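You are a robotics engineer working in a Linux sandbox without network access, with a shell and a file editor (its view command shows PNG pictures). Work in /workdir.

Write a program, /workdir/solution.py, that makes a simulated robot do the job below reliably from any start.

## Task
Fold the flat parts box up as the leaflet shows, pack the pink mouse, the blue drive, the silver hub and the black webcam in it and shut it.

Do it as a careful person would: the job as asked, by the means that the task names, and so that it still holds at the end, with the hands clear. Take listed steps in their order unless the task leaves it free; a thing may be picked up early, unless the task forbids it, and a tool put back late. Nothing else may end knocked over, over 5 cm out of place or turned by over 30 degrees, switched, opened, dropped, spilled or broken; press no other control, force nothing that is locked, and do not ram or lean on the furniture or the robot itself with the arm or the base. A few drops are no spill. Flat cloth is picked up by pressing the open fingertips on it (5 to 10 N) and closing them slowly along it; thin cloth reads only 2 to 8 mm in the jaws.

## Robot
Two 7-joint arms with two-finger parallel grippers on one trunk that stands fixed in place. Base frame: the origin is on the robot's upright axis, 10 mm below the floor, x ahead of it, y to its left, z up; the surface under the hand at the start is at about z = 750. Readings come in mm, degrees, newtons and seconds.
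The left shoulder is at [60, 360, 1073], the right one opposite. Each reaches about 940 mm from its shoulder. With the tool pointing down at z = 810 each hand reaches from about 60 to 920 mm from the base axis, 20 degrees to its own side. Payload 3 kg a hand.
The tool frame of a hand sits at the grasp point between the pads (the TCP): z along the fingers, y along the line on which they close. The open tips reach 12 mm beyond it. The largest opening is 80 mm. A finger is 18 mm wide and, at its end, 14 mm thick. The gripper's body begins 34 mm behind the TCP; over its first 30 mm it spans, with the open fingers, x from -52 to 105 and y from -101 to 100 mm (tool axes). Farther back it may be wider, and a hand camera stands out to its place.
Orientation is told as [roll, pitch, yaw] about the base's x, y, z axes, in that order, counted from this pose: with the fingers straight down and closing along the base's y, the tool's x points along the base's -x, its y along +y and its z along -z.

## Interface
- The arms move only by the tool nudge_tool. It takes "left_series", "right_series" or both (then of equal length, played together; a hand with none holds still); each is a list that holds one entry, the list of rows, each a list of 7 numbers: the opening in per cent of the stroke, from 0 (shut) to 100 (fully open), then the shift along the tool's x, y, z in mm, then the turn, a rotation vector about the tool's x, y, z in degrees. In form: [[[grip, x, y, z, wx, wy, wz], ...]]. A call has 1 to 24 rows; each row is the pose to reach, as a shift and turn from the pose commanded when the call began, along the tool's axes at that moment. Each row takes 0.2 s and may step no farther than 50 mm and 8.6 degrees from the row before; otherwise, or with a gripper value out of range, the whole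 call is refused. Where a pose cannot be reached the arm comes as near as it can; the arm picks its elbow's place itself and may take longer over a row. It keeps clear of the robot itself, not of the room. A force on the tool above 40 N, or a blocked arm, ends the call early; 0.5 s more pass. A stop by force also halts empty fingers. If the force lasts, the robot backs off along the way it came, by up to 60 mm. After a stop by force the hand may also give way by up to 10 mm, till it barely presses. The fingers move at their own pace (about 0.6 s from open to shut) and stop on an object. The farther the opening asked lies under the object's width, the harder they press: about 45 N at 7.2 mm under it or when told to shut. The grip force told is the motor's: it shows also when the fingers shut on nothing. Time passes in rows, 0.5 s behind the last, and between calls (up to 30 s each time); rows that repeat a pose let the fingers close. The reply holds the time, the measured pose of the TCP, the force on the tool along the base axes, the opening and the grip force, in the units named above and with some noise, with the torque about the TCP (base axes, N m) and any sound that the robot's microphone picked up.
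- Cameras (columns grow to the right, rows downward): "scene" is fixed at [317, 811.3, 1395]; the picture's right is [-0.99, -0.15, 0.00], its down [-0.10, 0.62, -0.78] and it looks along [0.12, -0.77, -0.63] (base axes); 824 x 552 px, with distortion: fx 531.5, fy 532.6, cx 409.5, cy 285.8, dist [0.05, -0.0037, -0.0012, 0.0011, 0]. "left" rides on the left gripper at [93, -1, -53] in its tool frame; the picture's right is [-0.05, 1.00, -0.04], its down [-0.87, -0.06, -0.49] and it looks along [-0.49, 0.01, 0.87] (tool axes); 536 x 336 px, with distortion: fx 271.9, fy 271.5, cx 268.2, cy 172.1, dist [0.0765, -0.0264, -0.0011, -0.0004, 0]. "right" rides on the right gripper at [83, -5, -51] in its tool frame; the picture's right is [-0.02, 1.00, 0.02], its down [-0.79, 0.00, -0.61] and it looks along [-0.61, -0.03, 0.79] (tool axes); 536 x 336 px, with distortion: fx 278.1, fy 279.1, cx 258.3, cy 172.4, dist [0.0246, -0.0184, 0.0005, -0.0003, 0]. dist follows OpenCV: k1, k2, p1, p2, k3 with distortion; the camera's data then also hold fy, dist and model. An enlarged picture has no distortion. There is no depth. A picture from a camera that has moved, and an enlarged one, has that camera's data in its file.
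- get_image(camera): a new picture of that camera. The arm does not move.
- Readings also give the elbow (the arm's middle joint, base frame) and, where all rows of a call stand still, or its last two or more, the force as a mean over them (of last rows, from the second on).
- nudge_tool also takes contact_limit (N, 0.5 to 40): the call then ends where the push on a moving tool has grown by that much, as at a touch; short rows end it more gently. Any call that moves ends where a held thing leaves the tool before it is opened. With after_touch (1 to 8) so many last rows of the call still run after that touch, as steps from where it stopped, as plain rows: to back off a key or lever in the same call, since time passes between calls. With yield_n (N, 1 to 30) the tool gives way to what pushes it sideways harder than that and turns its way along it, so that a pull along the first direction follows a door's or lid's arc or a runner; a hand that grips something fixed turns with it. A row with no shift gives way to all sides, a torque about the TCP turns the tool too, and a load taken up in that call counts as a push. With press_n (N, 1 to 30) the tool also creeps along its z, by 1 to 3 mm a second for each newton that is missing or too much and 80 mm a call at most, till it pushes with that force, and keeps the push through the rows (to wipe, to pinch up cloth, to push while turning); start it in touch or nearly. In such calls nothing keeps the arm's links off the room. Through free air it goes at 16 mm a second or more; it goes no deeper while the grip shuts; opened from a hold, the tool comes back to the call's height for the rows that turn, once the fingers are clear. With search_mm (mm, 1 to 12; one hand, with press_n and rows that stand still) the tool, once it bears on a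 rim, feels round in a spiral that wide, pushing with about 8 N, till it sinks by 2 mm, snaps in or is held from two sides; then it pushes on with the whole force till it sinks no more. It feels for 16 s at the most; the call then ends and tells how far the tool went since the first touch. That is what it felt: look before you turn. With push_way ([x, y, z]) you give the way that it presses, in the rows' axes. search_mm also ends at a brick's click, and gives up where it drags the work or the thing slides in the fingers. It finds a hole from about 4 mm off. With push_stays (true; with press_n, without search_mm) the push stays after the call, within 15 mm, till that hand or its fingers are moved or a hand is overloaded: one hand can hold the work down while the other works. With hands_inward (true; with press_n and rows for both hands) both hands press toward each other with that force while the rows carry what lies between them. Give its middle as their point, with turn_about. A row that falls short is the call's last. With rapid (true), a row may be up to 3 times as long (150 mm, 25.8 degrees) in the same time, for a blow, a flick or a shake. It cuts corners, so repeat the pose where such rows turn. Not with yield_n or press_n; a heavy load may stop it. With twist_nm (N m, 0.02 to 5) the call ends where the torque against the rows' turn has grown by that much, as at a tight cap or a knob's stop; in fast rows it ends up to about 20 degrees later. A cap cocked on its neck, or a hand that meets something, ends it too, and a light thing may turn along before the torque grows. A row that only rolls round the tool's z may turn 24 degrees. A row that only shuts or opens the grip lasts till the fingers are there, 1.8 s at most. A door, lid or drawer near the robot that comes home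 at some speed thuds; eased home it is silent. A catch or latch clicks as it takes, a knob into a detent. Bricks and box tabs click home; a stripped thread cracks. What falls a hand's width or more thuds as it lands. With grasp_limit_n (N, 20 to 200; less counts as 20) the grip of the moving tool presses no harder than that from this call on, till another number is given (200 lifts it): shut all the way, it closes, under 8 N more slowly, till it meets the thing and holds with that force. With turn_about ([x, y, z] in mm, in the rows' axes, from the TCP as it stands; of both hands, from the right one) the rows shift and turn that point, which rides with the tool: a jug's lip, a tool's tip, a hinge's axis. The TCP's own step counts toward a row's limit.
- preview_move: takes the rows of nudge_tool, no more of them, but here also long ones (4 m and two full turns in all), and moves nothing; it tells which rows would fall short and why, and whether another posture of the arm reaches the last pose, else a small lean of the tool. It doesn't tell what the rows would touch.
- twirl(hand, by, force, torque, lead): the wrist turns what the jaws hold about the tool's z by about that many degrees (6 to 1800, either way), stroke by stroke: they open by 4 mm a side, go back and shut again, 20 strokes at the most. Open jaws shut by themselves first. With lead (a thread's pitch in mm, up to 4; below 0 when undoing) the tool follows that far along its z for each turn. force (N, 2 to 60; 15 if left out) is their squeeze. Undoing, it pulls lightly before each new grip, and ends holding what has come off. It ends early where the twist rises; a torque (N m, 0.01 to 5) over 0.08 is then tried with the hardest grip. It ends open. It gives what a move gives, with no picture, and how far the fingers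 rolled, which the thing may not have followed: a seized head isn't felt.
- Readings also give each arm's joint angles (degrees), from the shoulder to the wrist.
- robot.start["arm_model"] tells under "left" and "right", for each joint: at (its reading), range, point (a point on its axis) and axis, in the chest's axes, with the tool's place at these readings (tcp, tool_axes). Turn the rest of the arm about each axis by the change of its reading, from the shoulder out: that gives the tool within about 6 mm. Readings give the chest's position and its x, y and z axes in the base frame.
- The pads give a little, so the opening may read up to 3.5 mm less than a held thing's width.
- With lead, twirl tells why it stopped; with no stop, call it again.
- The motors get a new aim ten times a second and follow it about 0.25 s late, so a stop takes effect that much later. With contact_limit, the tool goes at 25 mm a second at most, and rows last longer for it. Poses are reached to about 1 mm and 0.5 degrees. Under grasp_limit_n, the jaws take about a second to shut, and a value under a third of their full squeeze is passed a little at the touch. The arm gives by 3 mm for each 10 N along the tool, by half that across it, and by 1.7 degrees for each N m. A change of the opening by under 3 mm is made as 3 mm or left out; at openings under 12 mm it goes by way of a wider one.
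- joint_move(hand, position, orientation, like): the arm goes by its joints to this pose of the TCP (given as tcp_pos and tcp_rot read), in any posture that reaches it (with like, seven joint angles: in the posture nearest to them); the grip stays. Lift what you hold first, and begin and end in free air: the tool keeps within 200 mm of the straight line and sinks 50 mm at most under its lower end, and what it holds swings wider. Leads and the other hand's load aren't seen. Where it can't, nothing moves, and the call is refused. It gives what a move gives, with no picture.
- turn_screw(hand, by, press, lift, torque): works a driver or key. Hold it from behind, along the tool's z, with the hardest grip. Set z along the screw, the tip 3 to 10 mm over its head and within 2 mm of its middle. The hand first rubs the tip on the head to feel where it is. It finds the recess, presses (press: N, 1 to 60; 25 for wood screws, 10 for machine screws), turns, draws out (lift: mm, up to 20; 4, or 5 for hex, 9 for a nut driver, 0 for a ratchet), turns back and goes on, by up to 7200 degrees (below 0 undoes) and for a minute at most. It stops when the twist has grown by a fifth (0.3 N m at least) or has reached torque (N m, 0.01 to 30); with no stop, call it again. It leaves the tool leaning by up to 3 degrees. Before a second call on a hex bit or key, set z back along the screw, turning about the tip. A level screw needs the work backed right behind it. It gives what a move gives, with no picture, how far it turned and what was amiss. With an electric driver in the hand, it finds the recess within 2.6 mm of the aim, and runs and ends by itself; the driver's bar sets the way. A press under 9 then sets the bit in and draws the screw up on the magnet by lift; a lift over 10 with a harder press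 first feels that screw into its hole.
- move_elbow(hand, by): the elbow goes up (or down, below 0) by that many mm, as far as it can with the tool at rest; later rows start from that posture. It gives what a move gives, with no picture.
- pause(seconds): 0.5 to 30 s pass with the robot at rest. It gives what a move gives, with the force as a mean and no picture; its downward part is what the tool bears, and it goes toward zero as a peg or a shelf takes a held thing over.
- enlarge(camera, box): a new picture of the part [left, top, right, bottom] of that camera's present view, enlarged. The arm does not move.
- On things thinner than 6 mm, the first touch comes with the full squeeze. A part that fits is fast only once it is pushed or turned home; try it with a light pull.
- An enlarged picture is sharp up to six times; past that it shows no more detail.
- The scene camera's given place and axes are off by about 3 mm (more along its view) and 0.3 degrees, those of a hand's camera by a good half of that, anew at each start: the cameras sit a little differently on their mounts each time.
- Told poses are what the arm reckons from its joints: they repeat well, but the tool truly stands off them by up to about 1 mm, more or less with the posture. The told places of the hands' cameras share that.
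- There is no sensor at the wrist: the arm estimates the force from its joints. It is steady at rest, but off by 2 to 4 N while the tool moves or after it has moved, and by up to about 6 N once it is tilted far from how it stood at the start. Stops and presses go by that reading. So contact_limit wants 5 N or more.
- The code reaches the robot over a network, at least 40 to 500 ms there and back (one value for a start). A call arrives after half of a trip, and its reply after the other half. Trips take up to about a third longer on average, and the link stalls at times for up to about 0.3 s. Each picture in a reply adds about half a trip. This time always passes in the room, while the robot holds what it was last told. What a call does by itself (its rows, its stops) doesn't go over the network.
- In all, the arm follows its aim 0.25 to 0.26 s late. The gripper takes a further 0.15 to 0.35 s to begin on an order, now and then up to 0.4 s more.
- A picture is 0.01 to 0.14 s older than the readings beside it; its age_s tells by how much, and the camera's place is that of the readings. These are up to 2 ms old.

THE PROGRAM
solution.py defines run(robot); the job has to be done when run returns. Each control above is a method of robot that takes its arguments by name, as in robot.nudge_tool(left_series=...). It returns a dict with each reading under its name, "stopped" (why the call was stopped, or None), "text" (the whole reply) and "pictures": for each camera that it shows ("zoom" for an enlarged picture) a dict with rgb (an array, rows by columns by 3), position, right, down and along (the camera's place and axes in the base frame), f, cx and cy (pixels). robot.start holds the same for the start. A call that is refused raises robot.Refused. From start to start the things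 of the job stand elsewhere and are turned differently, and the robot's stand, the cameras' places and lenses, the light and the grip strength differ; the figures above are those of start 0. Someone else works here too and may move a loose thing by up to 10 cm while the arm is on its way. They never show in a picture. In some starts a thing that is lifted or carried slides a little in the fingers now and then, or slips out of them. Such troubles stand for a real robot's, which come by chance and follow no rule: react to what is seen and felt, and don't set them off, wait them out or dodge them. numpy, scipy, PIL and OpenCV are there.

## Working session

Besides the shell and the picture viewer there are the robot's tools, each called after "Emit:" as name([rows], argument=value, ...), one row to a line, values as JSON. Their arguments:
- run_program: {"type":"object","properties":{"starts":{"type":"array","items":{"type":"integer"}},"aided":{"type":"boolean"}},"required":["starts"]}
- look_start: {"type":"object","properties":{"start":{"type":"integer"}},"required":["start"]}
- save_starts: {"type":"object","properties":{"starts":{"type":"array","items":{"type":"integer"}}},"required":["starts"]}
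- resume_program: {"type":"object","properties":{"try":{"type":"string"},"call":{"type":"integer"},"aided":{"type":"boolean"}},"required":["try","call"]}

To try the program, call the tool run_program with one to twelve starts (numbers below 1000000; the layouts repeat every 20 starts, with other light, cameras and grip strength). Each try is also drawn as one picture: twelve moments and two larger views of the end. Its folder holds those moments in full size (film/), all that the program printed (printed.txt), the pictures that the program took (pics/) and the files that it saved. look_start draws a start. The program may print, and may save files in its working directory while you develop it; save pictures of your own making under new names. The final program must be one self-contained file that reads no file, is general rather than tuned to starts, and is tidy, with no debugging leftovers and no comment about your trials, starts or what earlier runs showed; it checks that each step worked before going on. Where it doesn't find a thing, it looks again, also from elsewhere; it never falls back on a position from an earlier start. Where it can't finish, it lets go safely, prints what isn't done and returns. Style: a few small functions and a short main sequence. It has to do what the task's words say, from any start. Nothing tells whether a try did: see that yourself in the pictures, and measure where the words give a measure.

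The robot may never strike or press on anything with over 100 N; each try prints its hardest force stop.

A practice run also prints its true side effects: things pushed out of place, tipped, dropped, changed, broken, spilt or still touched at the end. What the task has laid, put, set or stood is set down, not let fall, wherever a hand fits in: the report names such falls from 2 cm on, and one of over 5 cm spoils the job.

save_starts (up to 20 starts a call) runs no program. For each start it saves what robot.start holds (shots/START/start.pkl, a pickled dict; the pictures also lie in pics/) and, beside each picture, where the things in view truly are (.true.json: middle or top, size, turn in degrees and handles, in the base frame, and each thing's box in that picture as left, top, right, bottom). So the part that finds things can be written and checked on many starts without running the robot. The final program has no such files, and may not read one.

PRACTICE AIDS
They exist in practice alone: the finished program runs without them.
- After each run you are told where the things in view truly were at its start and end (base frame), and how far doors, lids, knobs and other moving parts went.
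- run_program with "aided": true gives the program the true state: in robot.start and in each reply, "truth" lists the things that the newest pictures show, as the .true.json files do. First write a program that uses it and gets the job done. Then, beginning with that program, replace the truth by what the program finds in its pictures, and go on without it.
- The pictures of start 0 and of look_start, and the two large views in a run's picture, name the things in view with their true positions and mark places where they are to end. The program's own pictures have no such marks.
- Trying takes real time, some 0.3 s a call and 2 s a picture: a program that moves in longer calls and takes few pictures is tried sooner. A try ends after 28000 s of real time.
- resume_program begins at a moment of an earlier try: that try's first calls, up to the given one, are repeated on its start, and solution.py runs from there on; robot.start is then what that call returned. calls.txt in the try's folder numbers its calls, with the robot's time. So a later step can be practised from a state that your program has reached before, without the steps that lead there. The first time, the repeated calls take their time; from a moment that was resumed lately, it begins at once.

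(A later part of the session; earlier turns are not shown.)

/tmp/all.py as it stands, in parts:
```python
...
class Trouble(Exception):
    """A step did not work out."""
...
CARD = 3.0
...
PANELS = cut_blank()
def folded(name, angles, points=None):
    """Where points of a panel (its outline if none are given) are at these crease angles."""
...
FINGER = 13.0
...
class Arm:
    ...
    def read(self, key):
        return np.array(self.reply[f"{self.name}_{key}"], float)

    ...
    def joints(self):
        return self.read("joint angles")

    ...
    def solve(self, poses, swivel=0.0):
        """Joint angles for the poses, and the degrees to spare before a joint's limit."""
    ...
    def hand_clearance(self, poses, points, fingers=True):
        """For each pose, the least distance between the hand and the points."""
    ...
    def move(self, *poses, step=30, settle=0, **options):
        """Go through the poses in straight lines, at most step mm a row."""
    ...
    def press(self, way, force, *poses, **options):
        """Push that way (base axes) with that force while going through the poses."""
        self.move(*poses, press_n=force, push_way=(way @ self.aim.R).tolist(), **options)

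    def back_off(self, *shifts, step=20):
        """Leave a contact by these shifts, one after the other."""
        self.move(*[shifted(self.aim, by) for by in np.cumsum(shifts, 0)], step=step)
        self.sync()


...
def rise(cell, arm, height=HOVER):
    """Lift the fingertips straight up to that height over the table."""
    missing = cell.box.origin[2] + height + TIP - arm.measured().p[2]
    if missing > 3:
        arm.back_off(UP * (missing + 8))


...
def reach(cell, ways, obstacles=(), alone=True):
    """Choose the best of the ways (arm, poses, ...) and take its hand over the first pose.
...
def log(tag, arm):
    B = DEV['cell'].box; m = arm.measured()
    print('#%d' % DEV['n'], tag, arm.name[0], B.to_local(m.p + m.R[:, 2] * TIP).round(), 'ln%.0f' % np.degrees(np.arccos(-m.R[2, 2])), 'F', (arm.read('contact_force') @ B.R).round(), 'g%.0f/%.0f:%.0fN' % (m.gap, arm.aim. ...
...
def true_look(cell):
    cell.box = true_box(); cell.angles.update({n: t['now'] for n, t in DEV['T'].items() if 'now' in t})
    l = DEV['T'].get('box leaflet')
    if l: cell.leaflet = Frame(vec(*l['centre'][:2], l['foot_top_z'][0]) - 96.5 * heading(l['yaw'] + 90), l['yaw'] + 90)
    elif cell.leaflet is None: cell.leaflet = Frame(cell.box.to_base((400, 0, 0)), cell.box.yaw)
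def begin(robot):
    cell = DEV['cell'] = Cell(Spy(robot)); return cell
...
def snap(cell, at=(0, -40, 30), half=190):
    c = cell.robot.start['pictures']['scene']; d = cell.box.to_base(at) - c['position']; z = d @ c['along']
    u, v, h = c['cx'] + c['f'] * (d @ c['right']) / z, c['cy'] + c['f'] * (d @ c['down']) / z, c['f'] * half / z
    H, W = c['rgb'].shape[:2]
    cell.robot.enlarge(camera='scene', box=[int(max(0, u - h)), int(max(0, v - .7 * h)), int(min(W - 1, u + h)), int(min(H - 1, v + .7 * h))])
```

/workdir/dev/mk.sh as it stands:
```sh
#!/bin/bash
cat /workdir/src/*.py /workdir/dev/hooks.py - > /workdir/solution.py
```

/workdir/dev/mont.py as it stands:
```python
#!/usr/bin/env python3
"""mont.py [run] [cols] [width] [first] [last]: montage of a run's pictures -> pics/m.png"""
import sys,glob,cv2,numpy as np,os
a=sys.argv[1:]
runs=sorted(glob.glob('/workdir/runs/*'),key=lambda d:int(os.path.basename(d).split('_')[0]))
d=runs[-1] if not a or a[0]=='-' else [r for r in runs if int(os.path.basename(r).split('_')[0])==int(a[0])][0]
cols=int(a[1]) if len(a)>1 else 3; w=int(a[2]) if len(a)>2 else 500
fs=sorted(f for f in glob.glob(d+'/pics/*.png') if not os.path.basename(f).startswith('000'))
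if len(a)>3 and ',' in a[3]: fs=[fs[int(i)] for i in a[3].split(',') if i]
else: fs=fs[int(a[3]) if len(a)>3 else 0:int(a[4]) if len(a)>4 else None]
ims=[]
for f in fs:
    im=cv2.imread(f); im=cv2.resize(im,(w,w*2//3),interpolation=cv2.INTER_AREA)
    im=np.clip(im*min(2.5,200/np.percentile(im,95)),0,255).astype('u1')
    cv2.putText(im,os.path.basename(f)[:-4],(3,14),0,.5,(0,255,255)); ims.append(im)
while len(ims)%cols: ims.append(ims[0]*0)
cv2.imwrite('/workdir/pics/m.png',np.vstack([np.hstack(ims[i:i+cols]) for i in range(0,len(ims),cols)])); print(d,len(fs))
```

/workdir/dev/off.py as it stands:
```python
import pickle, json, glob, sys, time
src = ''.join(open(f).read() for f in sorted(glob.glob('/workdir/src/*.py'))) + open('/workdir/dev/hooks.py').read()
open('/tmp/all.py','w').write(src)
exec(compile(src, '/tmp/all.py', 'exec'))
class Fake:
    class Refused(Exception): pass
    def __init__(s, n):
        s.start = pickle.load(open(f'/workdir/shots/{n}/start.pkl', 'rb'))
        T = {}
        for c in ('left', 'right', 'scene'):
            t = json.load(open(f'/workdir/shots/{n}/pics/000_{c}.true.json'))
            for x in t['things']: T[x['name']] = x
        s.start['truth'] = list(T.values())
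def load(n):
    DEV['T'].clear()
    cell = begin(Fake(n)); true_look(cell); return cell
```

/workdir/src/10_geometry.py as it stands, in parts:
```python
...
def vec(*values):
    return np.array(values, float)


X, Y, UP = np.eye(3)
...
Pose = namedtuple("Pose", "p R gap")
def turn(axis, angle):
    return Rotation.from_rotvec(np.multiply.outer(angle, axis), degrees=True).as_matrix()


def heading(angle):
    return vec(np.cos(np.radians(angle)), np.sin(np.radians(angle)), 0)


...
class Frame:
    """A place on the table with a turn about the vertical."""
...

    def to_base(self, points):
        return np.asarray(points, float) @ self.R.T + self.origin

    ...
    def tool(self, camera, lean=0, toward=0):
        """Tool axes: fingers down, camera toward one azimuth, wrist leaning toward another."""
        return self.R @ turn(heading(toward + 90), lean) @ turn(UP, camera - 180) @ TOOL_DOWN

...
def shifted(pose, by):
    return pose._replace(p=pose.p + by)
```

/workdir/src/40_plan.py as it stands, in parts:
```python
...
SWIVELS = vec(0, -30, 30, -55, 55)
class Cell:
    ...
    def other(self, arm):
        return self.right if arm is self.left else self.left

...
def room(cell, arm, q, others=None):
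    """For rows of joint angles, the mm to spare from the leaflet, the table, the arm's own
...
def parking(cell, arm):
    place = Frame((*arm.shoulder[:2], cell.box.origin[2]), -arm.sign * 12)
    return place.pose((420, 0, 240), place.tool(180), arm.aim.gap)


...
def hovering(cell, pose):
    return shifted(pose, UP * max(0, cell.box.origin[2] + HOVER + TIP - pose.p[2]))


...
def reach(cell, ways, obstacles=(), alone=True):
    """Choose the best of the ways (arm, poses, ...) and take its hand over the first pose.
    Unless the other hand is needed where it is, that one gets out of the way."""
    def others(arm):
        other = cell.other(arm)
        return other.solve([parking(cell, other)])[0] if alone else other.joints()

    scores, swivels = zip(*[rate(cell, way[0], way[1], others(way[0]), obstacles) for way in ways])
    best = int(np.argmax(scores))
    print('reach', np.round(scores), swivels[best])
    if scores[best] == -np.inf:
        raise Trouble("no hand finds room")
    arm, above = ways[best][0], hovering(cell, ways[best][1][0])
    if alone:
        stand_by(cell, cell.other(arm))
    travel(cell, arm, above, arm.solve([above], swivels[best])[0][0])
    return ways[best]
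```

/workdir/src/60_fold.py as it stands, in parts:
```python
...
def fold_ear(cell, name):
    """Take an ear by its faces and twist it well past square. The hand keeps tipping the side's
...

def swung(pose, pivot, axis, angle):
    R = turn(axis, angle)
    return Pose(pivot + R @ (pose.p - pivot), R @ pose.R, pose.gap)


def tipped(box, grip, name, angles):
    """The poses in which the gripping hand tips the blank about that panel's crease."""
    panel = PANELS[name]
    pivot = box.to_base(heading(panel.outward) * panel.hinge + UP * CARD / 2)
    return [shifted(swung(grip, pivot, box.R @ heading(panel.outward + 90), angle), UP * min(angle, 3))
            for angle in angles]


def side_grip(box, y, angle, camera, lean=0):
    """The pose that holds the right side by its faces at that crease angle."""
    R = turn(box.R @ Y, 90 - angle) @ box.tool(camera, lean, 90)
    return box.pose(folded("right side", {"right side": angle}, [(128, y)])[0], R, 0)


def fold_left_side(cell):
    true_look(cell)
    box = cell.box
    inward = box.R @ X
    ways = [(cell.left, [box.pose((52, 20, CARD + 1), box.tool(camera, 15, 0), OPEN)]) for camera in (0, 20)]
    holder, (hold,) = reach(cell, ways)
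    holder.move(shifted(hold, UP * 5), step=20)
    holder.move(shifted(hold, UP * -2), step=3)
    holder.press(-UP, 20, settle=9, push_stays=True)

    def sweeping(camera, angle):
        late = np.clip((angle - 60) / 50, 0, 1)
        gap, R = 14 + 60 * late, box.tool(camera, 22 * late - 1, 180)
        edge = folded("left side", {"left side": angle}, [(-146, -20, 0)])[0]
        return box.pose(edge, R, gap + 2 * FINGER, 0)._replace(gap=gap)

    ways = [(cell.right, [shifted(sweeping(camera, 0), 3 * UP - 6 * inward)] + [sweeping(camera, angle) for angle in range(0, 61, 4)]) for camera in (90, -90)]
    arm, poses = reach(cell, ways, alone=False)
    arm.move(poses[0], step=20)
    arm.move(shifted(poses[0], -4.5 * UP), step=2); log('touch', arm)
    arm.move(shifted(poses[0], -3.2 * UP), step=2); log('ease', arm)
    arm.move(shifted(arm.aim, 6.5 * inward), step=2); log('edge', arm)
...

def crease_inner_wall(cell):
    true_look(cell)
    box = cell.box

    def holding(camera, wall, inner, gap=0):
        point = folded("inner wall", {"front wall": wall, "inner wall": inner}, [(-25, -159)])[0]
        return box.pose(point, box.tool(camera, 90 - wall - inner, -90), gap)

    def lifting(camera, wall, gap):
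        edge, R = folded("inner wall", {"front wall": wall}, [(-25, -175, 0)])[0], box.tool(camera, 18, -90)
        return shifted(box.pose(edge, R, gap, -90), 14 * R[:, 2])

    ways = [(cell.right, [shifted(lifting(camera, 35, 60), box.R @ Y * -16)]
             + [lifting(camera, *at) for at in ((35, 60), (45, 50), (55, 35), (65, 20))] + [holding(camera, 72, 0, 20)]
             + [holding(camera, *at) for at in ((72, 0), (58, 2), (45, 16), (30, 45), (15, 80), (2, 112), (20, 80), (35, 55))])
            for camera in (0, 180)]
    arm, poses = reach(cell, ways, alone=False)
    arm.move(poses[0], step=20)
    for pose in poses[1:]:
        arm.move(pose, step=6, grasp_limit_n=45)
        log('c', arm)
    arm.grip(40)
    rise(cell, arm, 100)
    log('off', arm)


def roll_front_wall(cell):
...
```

```bash
cd /workdir; python3 - <<'E'
import re
p='src/10_geometry.py'; s=open(p).read()
s=s.replace('''    def to_base(self, points):''','''    def swung(self, pivot, axis, angle, lift=0):
        """This frame turned about a line given in it, and lifted."""
        frame = Frame(self.origin, self.yaw)
        frame.R = self.R @ turn(axis, angle)
        frame.origin = self.to_base(pivot) - frame.R @ pivot + UP * lift
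        return frame

    def to_base(self, points):''')
open(p,'w').write(s)
p='src/60_fold.py'; s=open(p).read()
a=s.index('def swung('); b=s.index('def crease_inner_wall')
s=s[:a]+'''def swung(pose, pivot, axis, angle):
    R = turn(axis, angle)
    return Pose(pivot + R @ (pose.p - pivot), R @ pose.R, pose.gap)


def tipped(box, name, angle):
    """The box frame with the floor tipped up about that panel's crease."""
    panel = PANELS[name]
    pivot = heading(panel.outward) * panel.hinge + UP * CARD / 2
    return box.swung(pivot, heading(panel.outward + 90), angle, angle / 27)


def side_grip(box, camera, lean, angle=70):
    """The pose that holds the right side by its faces at that crease angle."""
    R = turn(box.R @ Y, 90 - angle) @ box.tool(camera, lean, 90)
    return box.pose(folded("right side", {"right side": angle}, [(128, 55)])[0], R, 0)


def fold_left_side(cell, goal, pitch=18, variant=0):
    true_look(cell)
    box, up, ways = cell.box, tipped(goal, "back wall", pitch), []
    for how in product((90, -90), (10, 0)):
        grip, there = side_grip(box, *how), side_grip(goal, *how)
        ways.append((cell.left, [grip._replace(gap=40), shifted(grip, UP * 4), shifted(there, UP * 4), side_grip(up, *how), there]))
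    holder, holds = reach(cell, ways)
    holder.move(holds[0], step=20)
    holder.grip(0, grasp_limit_n=45)
    log('grip', holder)
    holder.move(*holds[1:4], step=12)
    log('tipped', holder)
    cell.box = goal

    def bending(camera, angle, gap):
        R = up.tool(camera, 90 - max(angle, 50), 180)
        edge = folded("left side", {"left side": angle}, [(-146.5, -45, 0 if gap else CARD / 2)])[0]
        return shifted(up.pose(edge, R, gap, 180), min(12 + angle / 8, 18) * R[:, 2])

    ways = [(cell.right, [shifted(bending(camera, 0, 36), up.R @ vec(-18, 0, -4)), shifted(bending(camera, 0, 36), up.R @ vec(-2, 0, -2))]
             + [bending(camera, *at) for at in ((15, 26), (30, 14), (45, 0), (60, 0), (80, 0), (100, 0), (115, 0), (90, 0), (65, 0))]) for camera in (90, -90)]
    arm, poses = reach(cell, ways, alone=False)
    arm.move(poses[0], step=20)
    for pose in poses[1:]:
        arm.move(pose, step=6, grasp_limit_n=45); log('b', arm)
    arm.grip(36); arm.back_off(-35 * arm.aim.R[:, 2]); log('off', arm)
    holder.move(holds[-1], step=12); log('flat', holder)
    true_look(cell); box = cell.box

    def sweeping(camera, angle):
        edge = folded("left side", {"left side": angle}, [(-143, -30, 0)])[0]
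        return box.pose(edge - (8, 0, 0), box.tool(camera), 40)

    ways = [(cell.right, [sweeping(camera, angle) for angle in range(40, 141, 10)]) for camera in (180,)]
    arm, poses = reach(cell, ways, alone=False)
    arm.move(poses[0], step=20)
    for k in range(0, 11, 4):
        arm.move(*poses[k:k + 4], step=8); log('sweep', arm)
    way = box.R @ vec(0.37, 0, -0.93)
    arm.press(way, 22, settle=14); log('press', arm)
    arm.back_off(-way * 20, -way * 35)
    log('off', arm)
    holder.grip(30)
    rise(cell, holder)
    log('off', holder)


def raise_front_wall(cell):
    true_look(cell)
    box, ways = cell.box, []
    for how in product((90, -90), (27, 12)):
        ways.append((cell.left, [side_grip(box, *how)._replace(gap=40), *[side_grip(tipped(box, "front wall", angle), *how) for angle in range(0, 81, 10)]]))
    arm, poses = reach(cell, ways)
    arm.move(poses[0], step=20)
    arm.grip(0, grasp_limit_n=45)
    log('grip', arm)
    arm.move(*poses[1:])
    log('tipped', arm)
    arm.move(*poses[:0:-1])
    log('back', arm)


'''+s[b:]
open(p,'w').write(s)
E
dev/mk.sh <<'E'
def run(robot):
    cell = begin(robot)
    true_look(cell)
    try:
        fold_left_side(cell, Frame((545, 240, cell.box.origin[2]), -10))
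        for name in ('left front ear', 'left back ear', 'right back ear', 'right front ear'):
            true_look(cell); fold_ear(cell, name)
        raise_front_wall(cell)
        crease_inner_wall(cell)
        roll_front_wall(cell)
    except Trouble as e:
        print(e); snap(cell)
E
```

```text
(no output)
```

Emit:
resume_program(try="057_start5", call=54, aided=true)

```text
start 5: the program ran to its end; ended at 96 s after 11 calls; force stops 0; side effects: sp box right side is still touched; picture: runs/072_start5/film.png
truly, at the start (base frame, mm): flat parts box middle [512.0, 245.0, 739.0], turned -13.0 degrees; pink mouse middle [396.0, -223.0, 754.0], turned 66.0 degrees; flat parts box inside top [512.0, 247.0, 741.0], turned -13.0 degrees; blue drive middle [602.0, -51.0, 746.0], turned 83.0 degrees; silver hub middle [564.0, -283.0, 747.0], turned -108.0 degrees; black webcam middle [495.0, -42.0, 750.0], turned -64.0 degrees; flat parts box front wall middle [489.0, 143.0, 739.0], turned to -0.0 degrees (shut 90.0, open 0.0); flat parts box wall top middle [484.0, 118.0, 739.0], turned to -0.0 degrees (shut 90.0, open 0.0); flat parts box left side middle [391.0, 272.0, 739.0], turned to -0.0 degrees (shut 90.0, open 0.0); flat parts box left front ear middle [368.0, 168.0, 739.0], turned to -0.0 degrees (shut 90.0, open 0.0); flat parts box inner wall middle [478.0, 93.0, 739.0], turned to 0.0 degrees (shut 90.0, open 0.0); flat parts box back wall middle [535.0, 347.0, 739.0], turned to -0.0 degrees (shut 90.0, open 0.0); flat parts box right side middle [633.0, 218.0, 739.0], turned to 0.0 degrees (shut 90.0, open 0.0); flat parts box right front ear middle [610.0, 114.0, 739.0], turned to -0.0 degrees (shut 90.0, open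 0.0); flat parts box left back ear middle [414.0, 373.0, 739.0], turned to 0.0 degrees (shut 90.0, open 0.0); flat parts box right back ear middle [656.0, 319.0, 739.0], turned to 0.0 degrees (shut 90.0, open 0.0)
truly, at the end (base frame, mm): flat parts box middle [547.0, 243.0, 765.0], turned -9.0 degrees; pink mouse middle [396.0, -223.0, 754.0], turned 66.0 degrees; flat parts box inside top [548.0, 245.0, 766.0], turned -9.0 degrees; blue drive middle [602.0, -51.0, 746.0], turned 83.0 degrees; silver hub middle [564.0, -283.0, 747.0], turned -108.0 degrees; black webcam middle [495.0, -42.0, 750.0], turned -64.0 degrees; flat parts box right back ear middle [672.0, 329.0, 762.0], turned to 0.1 degrees (shut 90.0, open 0.0); flat parts box right side middle [656.0, 229.0, 785.0], turned to 69.6 degrees (shut 90.0, open 0.0); flat parts box back wall middle [564.0, 343.0, 743.0], turned to 4.6 degrees (shut 90.0, open 0.0); flat parts box right lid wing middle [693.0, 425.0, 739.0], turned to 0.3 degrees (shut 90.0, open 0.0); flat parts box right front ear middle [639.0, 127.0, 809.0], turned to -0.0 degrees (shut 90.0, open 0.0); flat parts box lid middle [580.0, 440.0, 739.0], turned to 8.6 degrees (shut 90.0, open 0.0); flat parts box front wall middle [531.0, 142.0, 788.0], turned to 0.0 degrees (shut 90.0, open 0.0); flat parts box wall top middle [526.0, 118.0, 794.0], turned to 0.0 degrees (shut 90.0, open 0.0); flat parts box inner wall middle [522.0, 93.0, 800.0], turned to 0.0 degrees (shut 90.0, open 0.0); flat parts box left back ear middle [442.0, 363.0, 743.0], turned to 4.8 degrees (shut 90.0, open 0.0)
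truly, parts that move: flat parts box front wall turns from 90 (shut) to 0 (open) degrees: -0 at the start, -0 to -0 on the way, 0 at the end; flat parts box wall top turns from 90 (shut) to 0 (open) degrees: -0 at the start, -0 to -0 on the way, 0 at the end; flat parts box left side turns from 90 (shut) to 0 (open) degrees: -0 at the start, -0 to -0 on the way, 0 at the end; flat parts box left front ear turns from 90 (shut) to 0 (open) degrees: -0 at the start, -0 to -0 on the way, -0 at the end; flat parts box inner wall turns from 90 (shut) to 0 (open) degrees: 0 at the start, 0 to 0 on the way, 0 at the end; flat parts box back wall turns from 90 (shut) to 0 (open) degrees: -0 at the start, -0 to 4.6 on the way, 4.6 at the end; flat parts box right side turns from 90 (shut) to 0 (open) degrees: 0 at the start, 0 to 69.9 on the way, 69.6 at the end; flat parts box right front ear turns from 90 (shut) to 0 (open) degrees: -0 at the start, -0 to -0 on the way, -0 at the end
reach [20. 20. 20. 20.] 0.0
#9 grip l [111.  55.  27.] ln23 F [-2. -1.  5.] g2/0:39N box 451,267,-19 rs=70 
#10 tipped l [199.  84.  40.] ln33 F [-0. -6. 14.] g3/0:39N box 547,243,-9 TILT13 bw=4 lbe=5 l=9 
reach [-inf -inf] 0.0
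no hand finds room
```

```bash
cd /workdir; cat >> dev/hooks.py <<'E'
def why(cell, ways, alone=True, obstacles=()):
    for way in ways:
        arm, poses = way[:2]; o = cell.other(arm); others = o.solve([parking(cell, o)])[0] if alone else o.joints()
        path = [hovering(cell, poses[0]), *poses]; out = []
        for sw in SWIVELS[:3]:
            q, sp = arm.solve(path, sw); k = np.argmin(sp); low, high = arm.model['range'].T
            r0, r1 = room(cell, arm, q), room(cell, arm, q, others)
            out.append('sw%d j%d@%d:%.0f room@%d:%.0f other@%d:%.0f dq%.0f' % (sw, 1 + np.argmin(np.minimum(q[k] - np.maximum(low, (-180, -180, -180, 35, -180, -180, -360)), high - q[k])), k, sp[k], r0.argmin(), r0.min(), r1.argmin(), r1.min(), np.abs(np.diff(q, axis=0)).max()))
        print('  why', arm.name[0], ' | '.join(out), 'free %.0f' % arm.hand_clearance(poses, obstacles).min())
E
python3 - <<'E'
p='/workdir/src/40_plan.py'; s=open(p).read()
s=s.replace('''        raise Trouble("no hand finds room")''','''        why(cell, ways[:4], alone, obstacles)
        raise Trouble("no hand finds room")''')
open(p,'w').write(s)
p='/workdir/src/60_fold.py'; s=open(p).read()
s=s.replace('pitch=18, variant=0','pitch=14').replace('tipped(goal, "back wall", pitch)','tipped(goal, "lid", pitch)')
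open(p,'w').write(s)
E
cat > /tmp/t.py <<'E'
exec(open('/workdir/dev/off.py').read())
for n in (5, 0, 1, 4, 9, 12, 17, 18):
    cell=load(n); goal=cell.box; up=tipped(goal,'lid',14)
    q=cell.left.solve([side_grip(up,90,10)])[0][0]; cell.left.reply=dict(cell.left.reply); cell.left.reply['left_joint angles']=q
    def bending(camera, angle, gap):
        R = up.tool(camera, 90 - max(angle, 50), 180)
        edge = folded("left side", {"left side": angle}, [(-146.5, -45, 0 if gap else CARD / 2)])[0]
        return shifted(up.pose(edge, R, gap, 180), min(12 + angle / 8, 18) * R[:, 2])
    ways = [(cell.right, [shifted(bending(camera, 0, 36), up.R @ vec(-18, 0, -4)), shifted(bending(camera, 0, 36), up.R @ vec(-2, 0, -2))]
             + [bending(camera, *at) for at in ((15, 26), (30, 14), (45, 0), (60, 0), (80, 0), (100, 0), (115, 0), (90, 0), (65, 0))]) for camera in (90, -90)]
    print(n); why(cell, ways, False)
E
python3 /tmp/t.py
```

```text
5
  why r sw0 j7@9:6 room@1:35 other@9:19 dq17 | sw-30 j7@9:-0 room@1:35 other@9:19 dq17 | sw30 j7@9:12 room@1:35 other@9:19 dq17 free inf
  why r sw0 j4@9:25 room@1:35 other@9:19 dq17 | sw-30 j4@9:25 room@1:35 other@9:19 dq17 | sw30 j4@9:25 room@1:35 other@9:19 dq17 free inf
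0
  why r sw0 j7@9:-3 room@1:35 other@0:5 dq25 | sw-30 j7@9:-11 room@1:35 other@0:5 dq24 | sw30 j7@9:7 room@1:35 other@0:5 dq26 free inf
  why r sw0 j4@0:49 room@1:35 other@0:5 dq25 | sw-30 j1@0:36 room@1:35 other@0:5 dq24 | sw30 j4@0:50 room@1:35 other@0:5 dq26 free inf
1
  why r sw0 j7@7:-15 room@1:35 other@1:35 dq348 | sw-30 j7@6:-15 room@1:35 other@1:35 dq349 | sw30 j7@8:-14 room@1:35 other@1:35 dq350 free inf
  why r sw0 j6@1:24 room@1:35 other@1:35 dq82 | sw-30 j6@1:24 room@1:35 other@1:35 dq35 | sw30 j4@0:44 room@1:35 other@1:35 dq39 free inf
4
  why r sw0 j4@8:-90 room@1:35 other@1:-88 dq60 | sw-30 j7@8:-90 room@1:35 other@1:-88 dq48 | sw30 j7@8:-90 room@1:35 other@1:-88 dq48 free inf
  why r sw0 j4@8:-90 room@1:35 other@1:-88 dq60 | sw-30 j4@8:-90 room@1:35 other@1:-88 dq47 | sw30 j4@8:-90 room@1:35 other@1:-88 dq47 free inf
9
  why r sw0 j7@8:-16 room@1:35 other@9:23 dq351 | sw-30 j7@7:-15 room@1:35 other@9:23 dq350 | sw30 j7@9:-13 room@1:35 other@9:23 dq28 free inf
  why r sw0 j4@9:39 room@1:35 other@9:23 dq30 | sw-30 j1@0:34 room@1:35 other@9:23 dq32 | sw30 j4@9:39 room@1:35 other@9:23 dq28 free inf
12
  why r sw0 j7@9:-5 room@1:35 other@0:-25 dq22 | sw-30 j7@9:-13 room@1:35 other@0:-25 dq23 | sw30 j7@9:4 room@1:35 other@0:-25 dq24 free inf
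  why r sw0 j1@1:52 room@1:35 other@0:-25 dq22 | sw-30 j1@0:33 room@1:35 other@0:-25 dq23 | sw30 j2@9:53 room@1:35 other@0:-25 dq24 free inf
17
  why r sw0 j7@9:-4 room@1:35 other@9:29 dq26 | sw-30 j7@9:-12 room@1:35 other@9:29 dq25 | sw30 j7@9:6 room@1:35 other@9:29 dq27 free inf
  why r sw0 j4@0:46 room@1:35 other@9:29 dq26 | sw-30 j4@0:43 room@1:35 other@9:29 dq25 | sw30 j4@0:47 room@1:35 other@9:29 dq27 free inf
18
  why r sw0 j7@9:-4 room@1:35 other@0:-17 dq33 | sw-30 j7@9:-9 room@1:35 other@0:-17 dq34 | sw30 j7@9:0 room@1:35 other@0:-17 dq33 free inf
  why r sw0 j4@9:8 room@1:35 other@0:-17 dq33 | sw-30 j4@9:8 room@1:35 other@0:-17 dq34 | sw30 j4@9:8 room@1:35 other@0:-17 dq33 free inf
```

```bash
cd /workdir; sed -i 's/(80, 0), (100, 0), (115, 0), (90, 0), (65, 0))/(80, 0), (100, 0), (80, 0), (60, 0))/' src/60_fold.py
dev/mk.sh <<'E'
def run(robot):
    cell = begin(robot)
    true_look(cell)
    try:
        fold_left_side(cell, Frame((530, 220, cell.box.origin[2]), -10))
        for name in ('left front ear', 'left back ear', 'right back ear', 'right front ear'):
            true_look(cell); fold_ear(cell, name)
        raise_front_wall(cell)
        crease_inner_wall(cell)
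        roll_front_wall(cell)
    except Trouble as e:
        print(e); snap(cell)
E
```

```text
(no output)
```

Emit:
resume_program(try="057_start5", call=54, aided=true)

```text
start 5: the program ran to its end; ended at 309 s after 118 calls; force stops 0; side effects: sp box right side is still touched; picture: runs/073_start5/film.png
truly, at the start (base frame, mm): flat parts box middle [512.0, 245.0, 739.0], turned -13.0 degrees; pink mouse middle [396.0, -223.0, 754.0], turned 66.0 degrees; flat parts box inside top [512.0, 247.0, 741.0], turned -13.0 degrees; blue drive middle [602.0, -51.0, 746.0], turned 83.0 degrees; silver hub middle [564.0, -283.0, 747.0], turned -108.0 degrees; black webcam middle [495.0, -42.0, 750.0], turned -64.0 degrees; flat parts box front wall middle [489.0, 143.0, 739.0], turned to -0.0 degrees (shut 90.0, open 0.0); flat parts box wall top middle [484.0, 118.0, 739.0], turned to -0.0 degrees (shut 90.0, open 0.0); flat parts box left side middle [391.0, 272.0, 739.0], turned to -0.0 degrees (shut 90.0, open 0.0); flat parts box left front ear middle [368.0, 168.0, 739.0], turned to -0.0 degrees (shut 90.0, open 0.0); flat parts box inner wall middle [478.0, 93.0, 739.0], turned to 0.0 degrees (shut 90.0, open 0.0); flat parts box back wall middle [535.0, 347.0, 739.0], turned to -0.0 degrees (shut 90.0, open 0.0); flat parts box right side middle [633.0, 218.0, 739.0], turned to 0.0 degrees (shut 90.0, open 0.0); flat parts box right front ear middle [610.0, 114.0, 739.0], turned to -0.0 degrees (shut 90.0, open 0.0); flat parts box left back ear middle [414.0, 373.0, 739.0], turned to 0.0 degrees (shut 90.0, open 0.0); flat parts box right back ear middle [656.0, 319.0, 739.0], turned to 0.0 degrees (shut 90.0, open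 0.0)
truly, at the end (base frame, mm): flat parts box middle [537.0, 219.0, 739.0], turned -13.0 degrees; pink mouse middle [396.0, -223.0, 754.0], turned 66.0 degrees; flat parts box inside top [538.0, 221.0, 741.0], turned -13.0 degrees; blue drive middle [602.0, -51.0, 746.0], turned 83.0 degrees; silver hub middle [564.0, -283.0, 747.0], turned -108.0 degrees; black webcam middle [495.0, -42.0, 750.0], turned -64.0 degrees; flat parts box right back ear middle [632.0, 285.0, 762.0], turned to 73.1 degrees (shut 90.0, open 0.0); flat parts box right side middle [637.0, 196.0, 762.0], turned to 88.6 degrees (shut 90.0, open 0.0); flat parts box back wall middle [561.0, 321.0, 739.0], turned to 0.0 degrees (shut 90.0, open 0.0); flat parts box right front ear middle [591.0, 124.0, 763.0], turned to 86.0 degrees (shut 90.0, open 0.0); flat parts box right lid wing middle [695.0, 394.0, 740.0], turned to 1.3 degrees (shut 90.0, open 0.0); flat parts box lid middle [583.0, 417.0, 739.0], turned to -0.0 degrees (shut 90.0, open 0.0); flat parts box left back ear middle [478.0, 320.0, 765.0], turned to 74.5 degrees (shut 90.0, open 0.0); flat parts box inner wall middle [516.0, 127.0, 793.0], turned to 78.1 degrees (shut 90.0, open 0.0); flat parts box front wall middle [516.0, 126.0, 757.0], turned to 50.8 degrees (shut 90.0, open 0.0); flat parts box wall top middle [512.0, 110.0, 777.0], turned to 15.3 degrees (shut 90.0, open 0.0)
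truly, parts that move: flat parts box front wall turns from 90 (shut) to 0 (open) degrees: -0 at the start, -0 to 90.6 on the way, 50.8 at the end; flat parts box wall top turns from 90 (shut) to 0 (open) degrees: -0 at the start, -0 to 28.5 on the way, 15.3 at the end; flat parts box left side turns from 90 (shut) to 0 (open) degrees: -0 at the start, -0 to 147.6 on the way, 81.9 at the end; flat parts box left front ear turns from 90 (shut) to 0 (open) degrees: -0 at the start, -24.2 to 144.6 on the way, 80.8 at the end; flat parts box inner wall turns from 90 (shut) to 0 (open) degrees: 0 at the start, 0 to 137.3 on the way, 78.1 at the end; flat parts box back wall turns from 90 (shut) to 0 (open) degrees: -0 at the start, -1.6 to 3 on the way, 0 at the end; flat parts box right side turns from 90 (shut) to 0 (open) degrees: 0 at the start, 0 to 89.2 on the way, 88.6 at the end; flat parts box right front ear turns from 90 (shut) to 0 (open) degrees: -0 at the start, -6.1 to 140.2 on the way, 86 at the end
ln18 F [-0. -2. -1.] g35/35:0N box 537,218,-13 TILT2 fw=50 iw=2 
#87 c r [ -25. -109.   75.] ln18 F [ 1. -3.  0.] g20/20:1N box 537,218,-13 TILT2 fw=59 lfe=79 rfe=76 wt=3 
#88 c r [ -25. -106.   75.] ln18 F [ 1. -2.  1.] g20/20:0N box 537,218,-13 TILT2 fw=61 
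#89 c r [ -25. -106.   75.] ln18 F [ 2. -3.  2.] g3/0:39N box 537,219,-13 TILT2 fw=68 lfe=82 rfe=80 
#90 c r [ -25. -122.   68.] ln30 F [ 1. -1.  2.] g3/0:39N box 537,218,-13 TILT2 fw=53 lfe=76 rfe=73 
#91 c r [ -25. -130.   61.] ln30 F [3. 2. 0.] g3/0:39N box 537,217,-13 TILT1 fw=43 iw=8 lfe=74 wt=7 
#92 c r [ -25. -132.   53.] ln15 F [1. 1. 3.] g3/0:39N box 537,217,-13 fw=32 iw=27 wt=14 
#93 c r [ -24. -129.   42.] ln5 F [1. 1. 5.] g3/0:39N box 537,218,-13 fw=20 iw=62 
#94 c r [ -25. -123.   29.] ln24 F [ 0. -2.  5.] g3/0:39N box 538,219,-13 fw=6 iw=98 wt=10 
#95 c r [ -25. -125.   45.] ln10 F [ 1.  3. -3.] g3/0:39N box 537,218,-13 fw=23 iw=72 wt=5 
#96 c r [ -25. -124.   56.] ln0 F [0. 1. 1.] g3/0:39N box 537,218,-13 TILT1 fw=34 iw=52 wt=2 
#98 off r [ -25. -124.  108.] ln0 F [ 0. -1.  0.] g40/40:0N box 538,219,-13 fw=28 iw=49 
reach [20. 20.] 0.0
#101 push r [ -26. -154.   71.] ln0 F [-1. -0.  1.] g40/40:0N box 538,220,-13 fw=40 iw=51 
#102 push r [ -26. -115.   78.] ln0 F [-0. -3.  1.] g40/40:0N box 537,220,-13 fw=61 iw=65 lfe=80 rfe=77 wt=4 
#103 push r [-25. -92.  71.] ln0 F [ 0. -4. -1.] g40/40:0N box 537,220,-14 fw=74 iw=74 lfe=84 rfe=83 wt=6 
#104 side l [101.  56.  29.] ln27 F [1. 2. 2.] g3/0:39N box 537,220,-14 fw=70 iw=76 rfe=88 rs=89 
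#105 push r [-25. -81.  63.] ln0 F [-1. -3.  4.] g40/40:0N box 537,220,-13 fw=74 iw=85 lfe=86 wt=8 
#106 push r [-25. -77.  59.] ln1 F [ 1. -0. 10.] g40/40:1N box 537,220,-13 fw=78 lfe=92 
#107 push r [-25. -75.  57.] ln1 F [ 1.  4. 16.] g40/40:2N box 537,220,-13 fw=80 iw=87 lfe=95 
#108 push r [-25. -77.  44.] ln1 F [1. 0. 9.] g31/30:1N box 537,220,-13 fw=77 iw=109 lfe=88 ls=87 wt=11 
#109 push r [-24. -76.  41.] ln1 F [-1.  1. 12.] g22/20:7N box 537,220,-13 fw=84 iw=122 wt=8 
#111 down r [-25. -73.  30.] ln1 F [ 0.  0. 11.] g18/18:3N box 537,220,-13 fw=90 iw=137 lfe=90 ls=89 rfe=90 wt=11 
#112 down r [-25. -74.  29.] ln1 F [-1.  1. 13.] g16/0:24N box 537,220,-13 wt=18 
#113 down r [-24. -74.  20.] ln1 F [ 2.  1. 10.] g20/20:2N box 537,218,-13 iw=135 wt=20 
#114 down r [-25. -75.  18.] ln0 F [ 0.  0. 12.] g17/0:22N box 537,218,-13 iw=133 wt=28 
#116 off r [-26. -78.  85.] ln0 F [-1. -0. -1.] g30/30:0N box 538,219,-13 fw=51 iw=78 lfe=81 ls=82 rfe=86 wt=15
```

```bash
cd /workdir; head -48 runs/073_start5/printed.txt | cut -c1-150; python3 dev/mont.py - 2 800 3 5
```

```text
reach [20. 20. 20. 20.] 0.0
#9 grip l [111.  55.  27.] ln22 F [-1. -2.  4.] g3/0:39N box 451,267,-19 rs=70 
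#10 tipped l [190.  61.  43.] ln31 F [ 1. -2.  0.] g3/0:39N box 531,224,-10 TILT14 bw=3 l=10 
reach [18. 20.] 0.0
#14 b r [-127.  -40.   42.] ln42 F [-0. -0.  1.] g36/36:0N box 531,224,-10 TILT14  
#15 b r [-128.  -38.   51.] ln42 F [-1. -1. -0.] g26/26:1N box 533,225,-10 TILT14 rs=72 
#16 b r [-129.  -36.   57.] ln42 F [-3. -1.  1.] g14/14:2N box 534,225,-11 TILT14 ls=4 rs=75 rw=2 
#17 b r [-126.  -35.   62.] ln42 F [-6. -3.  2.] g8/0:11N box 536,225,-10 TILT14 ls=22 
#18 b r [-117.  -33.   67.] ln33 F [-4. -1.  2.] g2/0:39N box 533,224,-10 TILT13 ls=58 rs=71 
#19 b r [-107.  -33.   70.] ln17 F [-3. -1.  3.] g2/0:39N box 531,223,-10 TILT13 ls=80 
#20 b r [-97. -33.  70.] ln17 F [-1. -0.  3.] g2/0:39N box 530,223,-10 TILT13 ls=99 rs=69 
#21 b r [-106.  -33.   70.] ln17 F [-1. -0.  2.] g2/0:39N box 531,223,-9 TILT13 ls=80 
#22 b r [-116.  -34.   66.] ln33 F [-2. -1.  2.] g2/0:40N box 532,223,-9 TILT13 ls=61 
#24 off r [-133.  -27.   96.] ln33 F [ 1. -0.  2.] g36/36:0N box 531,224,-10 TILT13 ls=49 
#25 flat l [111.  56.  27.] ln22 F [-1.  1.  4.] g3/0:39N box 530,221,-10 bw=-0 l=0 
reach [20.] 0.0
#30 sweep r [-126.  -30.   40.] ln0 F [-1. -1.  1.] g40/40:0N box 530,221,-10 TILT1 ls=70 rs=71 
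#31 sweep r [-98. -29.  42.] ln0 F [-4. -0.  2.] g40/40:0N box 532,219,-9 ls=106 
#32 sweep r [-80. -30.  31.] ln0 F [-5. -1.  4.] g40/40:0N box 532,219,-9 ls=136 
#33 press r [-73. -29.  24.] ln0 F [-7. -6. 18.] g40/40:0N box 533,220,-9 lbe=-24 lfe=-24 ls=148 
#34 off r [-93. -30.  65.] ln0 F [-0. -2.  0.] g40/40:0N box 530,220,-10 lbe=-9 lfe=-9 ls=82 
#36 off l [110.  54.  95.] ln22 F [-1. -0. -0.] g30/30:0N box 530,220,-10 rs=61 
reach [-inf  20.  20. -inf] 0.0
#42 grip l [-111. -116.   27.] ln4 F [ 1. -0.  3.] g2/0:39N box 523,222,-10 TILT1 lfe=-0 ls=86 
#44 ear l [-81. -45.  31.] ln9 F [ 1.  1. -0.] g2/0:39N box 529,225,-7 TILT1 lfe=145 ls=84 
#47  off l [-64. -85.  92.] ln8 F [ 0.  1. -0.] g30/30:0N box 528,226,-7 lfe=74 ls=82 
reach [ 20. -inf -inf -inf] 0.0
#51 grip l [-111.  117.   26.] ln4 F [-1.  2.  2.] g2/0:39N box 520,225,-8 lbe=-1 ls=86 
#53 ear l [-81.  46.  32.] ln9 F [ 1.  0. -2.] g2/0:39N box 523,220,-12 TILT1 lbe=143 
#56  off l [-64.  85.  93.] ln8 F [-1.  0. -1.] g30/30:0N box 522,219,-11 lbe=75 ls=82 
reach [-inf  20. -inf -inf] 0.0
#60 grip l [114. 117.  24.] ln15 F [-0.  1.  3.] g2/0:39N box 531,211,-8 TILT2 bw=2 rbe=-3 rs=75 
#62 ear l [81. 46. 33.] ln8 F [-2.  1.  1.] g2/0:39N box 526,209,-6 TILT1 bw=-1 rbe=142 rs=84 
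#65  off l [63. 85. 93.] ln9 F [-1.  0. -1.] g30/30:0N box 526,209,-6 rbe=73 rs=61 
reach [ 20.  -1.  20. -inf] 0.0
#69 grip l [ 114. -117.   25.] ln14 F [-1. -1.  3.] g2/0:39N box 542,219,-12 TILT1 rfe=-6 rs=75 
#71 ear l [ 81. -45.  32.] ln9 F [-1.  0.  2.] g2/0:39N box 537,221,-14 TILT1 bw=1 rfe=140 rs=85 
#74  off l [ 64. -85.  93.] ln8 F [-1. -0. -0.] g30/30:0N box 538,220,-13 rfe=72 rs=61 
reach [20. 20. -8. -2.] 0.0
#78 grip l [111.  55.  27.] ln33 F [ 0. -0.  3.] g3/0:39N box 538,220,-13 rs=70 
#79 tipped l [111. -82. 144.] ln53 F [-1. -2.  3.] g3/0:39N box 522,151,-12 TILT78 bw=-2 fw=74 ls=76 rfe=83 wt=3 
#80 back l [111.  55.  28.] ln33 F [-2.  0.  5.] g3/0:39N box 538,218,-13 TILT1 bw=1 fw=34 rfe=71 wt=1 
reach [20. 20.] 0.0
#84 c r [ -25. -126.   49.] ln18 F [0. 0. 1.] g60/60:0N box 538,217,-13 TILT1  
#85 c r [ -25. -121.   60.] ln18 F [ 1. -2. -2.] g50/50:0N box 538,218,-13 TILT1 fw=42 
#86 c r [ -25. -116.   68.] ln18 F [-0. -2. -1.] g35/35:0N box 537,218,-13 TILT2 fw=50 iw=2 
#87 c r [ -25. -109.   75.] ln18 F [ 1. -3.  0.] g20/20:1N box 537,218,-13 TILT2 fw=59 lfe=79 rfe=76 wt=3 
#88 c r [ -25. -106.   75.] ln18 F [ 1. -2.  1.] g20/20:0N box 537,218,-13 TILT2 fw=61 
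/workdir/runs/073_start5 2
```

View /workdir/pics/m.png

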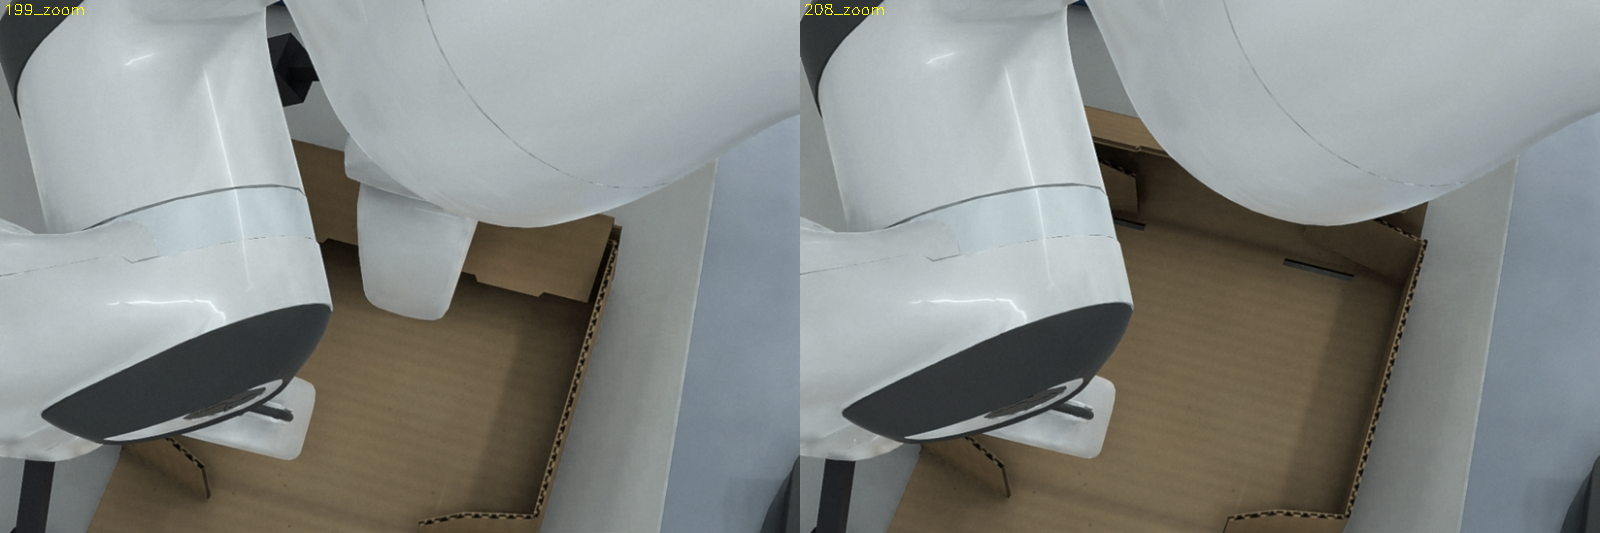

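```bash
cd /workdir
dev/mk.sh <<'E'
def run(robot):
    cell = begin(robot)
    true_look(cell); box = cell.box; L, R = cell.arms
    cam = 0 if (box.R @ X) @ R.aim.R[:, 0] > 0 else 180
    print(cam)
    at = lambda y, z, gap, x=-25: box.pose((x, y, z), box.tool(cam), gap)
    try:
        R.aim = R.aim._replace(gap=30)
        true_look(cell)
        def pushing(camera, wall, inner, lean, gap):
            Rr, angles = box.tool(camera, lean, -90), {"front wall": wall, "inner wall": inner}
            outer, gripping = folded("inner wall", angles, [(-25, -170, 0), (-25, -170 + FINGER, 0)])
            if wall + inner + lean < 180:
                return box.pose(outer, Rr, gap + 2 * FINGER, 90)._replace(gap=gap)
            return box.pose(gripping, Rr, gap, 90)
        R.move(shifted(pushing(cam, 45, 75, 0, 40), UP * 10))
        R.move(*[pushing(cam, *p) for p in [(65, 74, 0, 40), (80, 78, 0, 40), (87, 82, 0, 40), (88, 95, 0, 40), (88, 110, 0, 40), (88, 130, 0, 30), (88, 145, 0, 20)]], step=5); log('push', R)
        R.move(at(-75, 24, 22), step=5); log('down', R)
        R.move(at(-75, 14, 22), step=5); log('down', R)
        R.move(at(-77, 14, 0), step=5, settle=4, grasp_limit_n=200); log('pinch', R)
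        R.move(at(-77, 9, 0), step=2, settle=4); log('pinch', R)
        R.move(at(-77, 14, 18), step=5, settle=2); log('ease', R)
        R.move(at(-77, 14, 0), step=5, settle=4); log('pinch', R)
        R.move(at(-77, 8, 0), step=2, settle=4); log('pinch', R)
        R.move(at(-77, 14, 16), step=5, settle=2); log('ease', R)
        R.move(at(-77, 14, 0), step=5, settle=4); log('pinch', R)
        R.move(at(-77, 8, 0), step=2, settle=4); log('pinch', R)
        snap(cell)
        R.move(at(-77, 14, 30), step=5, settle=2); log('ease', R)
    except Trouble as e:
        print(e); snap(cell)
E
```

```text
(no output)
```

Emit:
resume_program(try="073_start5", call=170, aided=true)

```text
start 5: the program ran to its end; ended at 316 s after 8 calls; force stops 1, the hardest at 47 N; side effects: sp box inner is still touched; sp box right side is still touched; picture: runs/074_start5/film.png
truly, at the start (base frame, mm): flat parts box middle [512.0, 245.0, 739.0], turned -13.0 degrees; pink mouse middle [396.0, -223.0, 754.0], turned 66.0 degrees; flat parts box inside top [512.0, 247.0, 741.0], turned -13.0 degrees; blue drive middle [602.0, -51.0, 746.0], turned 83.0 degrees; silver hub middle [564.0, -283.0, 747.0], turned -108.0 degrees; black webcam middle [495.0, -42.0, 750.0], turned -64.0 degrees; flat parts box front wall middle [489.0, 143.0, 739.0], turned to -0.0 degrees (shut 90.0, open 0.0); flat parts box wall top middle [484.0, 118.0, 739.0], turned to -0.0 degrees (shut 90.0, open 0.0); flat parts box left side middle [391.0, 272.0, 739.0], turned to -0.0 degrees (shut 90.0, open 0.0); flat parts box left front ear middle [368.0, 168.0, 739.0], turned to -0.0 degrees (shut 90.0, open 0.0); flat parts box inner wall middle [478.0, 93.0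, 739.0], turned to 0.0 degrees (shut 90.0, open 0.0); flat parts box back wall middle [535.0, 347.0, 739.0], turned to -0.0 degrees (shut 90.0, open 0.0); flat parts box right side middle [633.0, 218.0, 739.0], turned to 0.0 degrees (shut 90.0, open 0.0); flat parts box right front ear middle [610.0, 114.0, 739.0], turned to -0.0 degrees (shut 90.0, open 0.0); flat parts box left back ear middle [414.0, 373.0, 739.0], turned to 0.0 degrees (shut 90.0, open 0.0); flat parts box right back ear middle [656.0, 319.0, 739.0], turned to 0.0 degrees (shut 90.0, open 0.0)
truly, at the end (base frame, mm): flat parts box middle [538.0, 219.0, 739.0], turned -13.0 degrees; flat parts box inside top [539.0, 221.0, 741.0], turned -13.0 degrees; blue drive middle [602.0, -51.0, 746.0], turned 83.0 degrees; silver hub middle [564.0, -283.0, 747.0], turned -108.0 degrees; flat parts box inner wall middle [519.0, 138.0, 784.0], turned to 101.1 degrees (shut 90.0, open 0.0); flat parts box right back ear middle [633.0, 285.0, 762.0], turned to 73.1 degrees (shut 90.0, open 0.0); flat parts box wall top middle [514.0, 117.0, 781.0], turned to 20.3 degrees (shut 90.0, open 0.0); flat parts box front wall middle [517.0, 129.0, 759.0], turned to 58.9 degrees (shut 90.0, open 0.0); flat parts box left front ear middle [449.0, 158.0, 762.0], turned to 87.2 degrees (shut 90.0, open 0.0); flat parts box right side middle [637.0, 196.0, 762.0], turned to 89.2 degrees (shut 90.0, open 0.0); flat parts box right front ear middle [592.0, 125.0, 762.0], turned to 87.3 degrees (shut 90.0, open 0.0); flat parts box left side middle [439.0, 242.0, 762.0], turned to 89.1 degrees (shut 90.0, open 0.0); flat parts box back wall middle [562.0, 321.0, 739.0], turned to 0.0 degrees (shut 90.0, open 0.0); flat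 parts box right lid wing middle [696.0, 395.0, 740.0], turned to 1.3 degrees (shut 90.0, open 0.0); flat parts box left back ear middle [482.0, 320.0, 762.0], turned to 74.5 degrees (shut 90.0, open 0.0); flat parts box lid middle [584.0, 417.0, 739.0], turned to -0.0 degrees (shut 90.0, open 0.0)
truly, parts that move: flat parts box front wall turns from 90 (shut) to 0 (open) degrees: -0 at the start, -0 to 90.6 on the way, 58.9 at the end; flat parts box wall top turns from 90 (shut) to 0 (open) degrees: -0 at the start, -0 to 28.5 on the way, 20.3 at the end; flat parts box left side turns from 90 (shut) to 0 (open) degrees: -0 at the start, -0 to 147.6 on the way, 89.1 at the end; flat parts box left front ear turns from 90 (shut) to 0 (open) degrees: -0 at the start, -24.2 to 144.6 on the way, 87.2 at the end; flat parts box inner wall turns from 90 (shut) to 0 (open) degrees: 0 at the start, 0 to 137.3 on the way, 101.1 at the end; flat parts box back wall turns from 90 (shut) to 0 (open) degrees: -0 at the start, -1.6 to 3 on the way, 0 at the end; flat parts box right side turns from 90 (shut) to 0 (open) degrees: 0 at the start, 0 to 89.3 on the way, 89.2 at the end; flat parts box right front ear turns from 90 (shut) to 0 (open) degrees: -0 at the start, -6.1 to 140.2 on the way, 87.3 at the end
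0
#6 push r [-24. -77.  47.] ln0 F [-3. -7. 22.] g22/20:9N box 538,219,-13 fw=56 iw=100 lbe=74 lfe=88 ls=89 rbe=73 rfe=88 rs=89 wt=22 
   #7 stopped in row 3 (right hand): 47 N 
the right arm: stopped in row 3 (right hand): the force on the tool passed its limit at 47 N (the readings are from after the stop); the commanded pose is now the measured one
```

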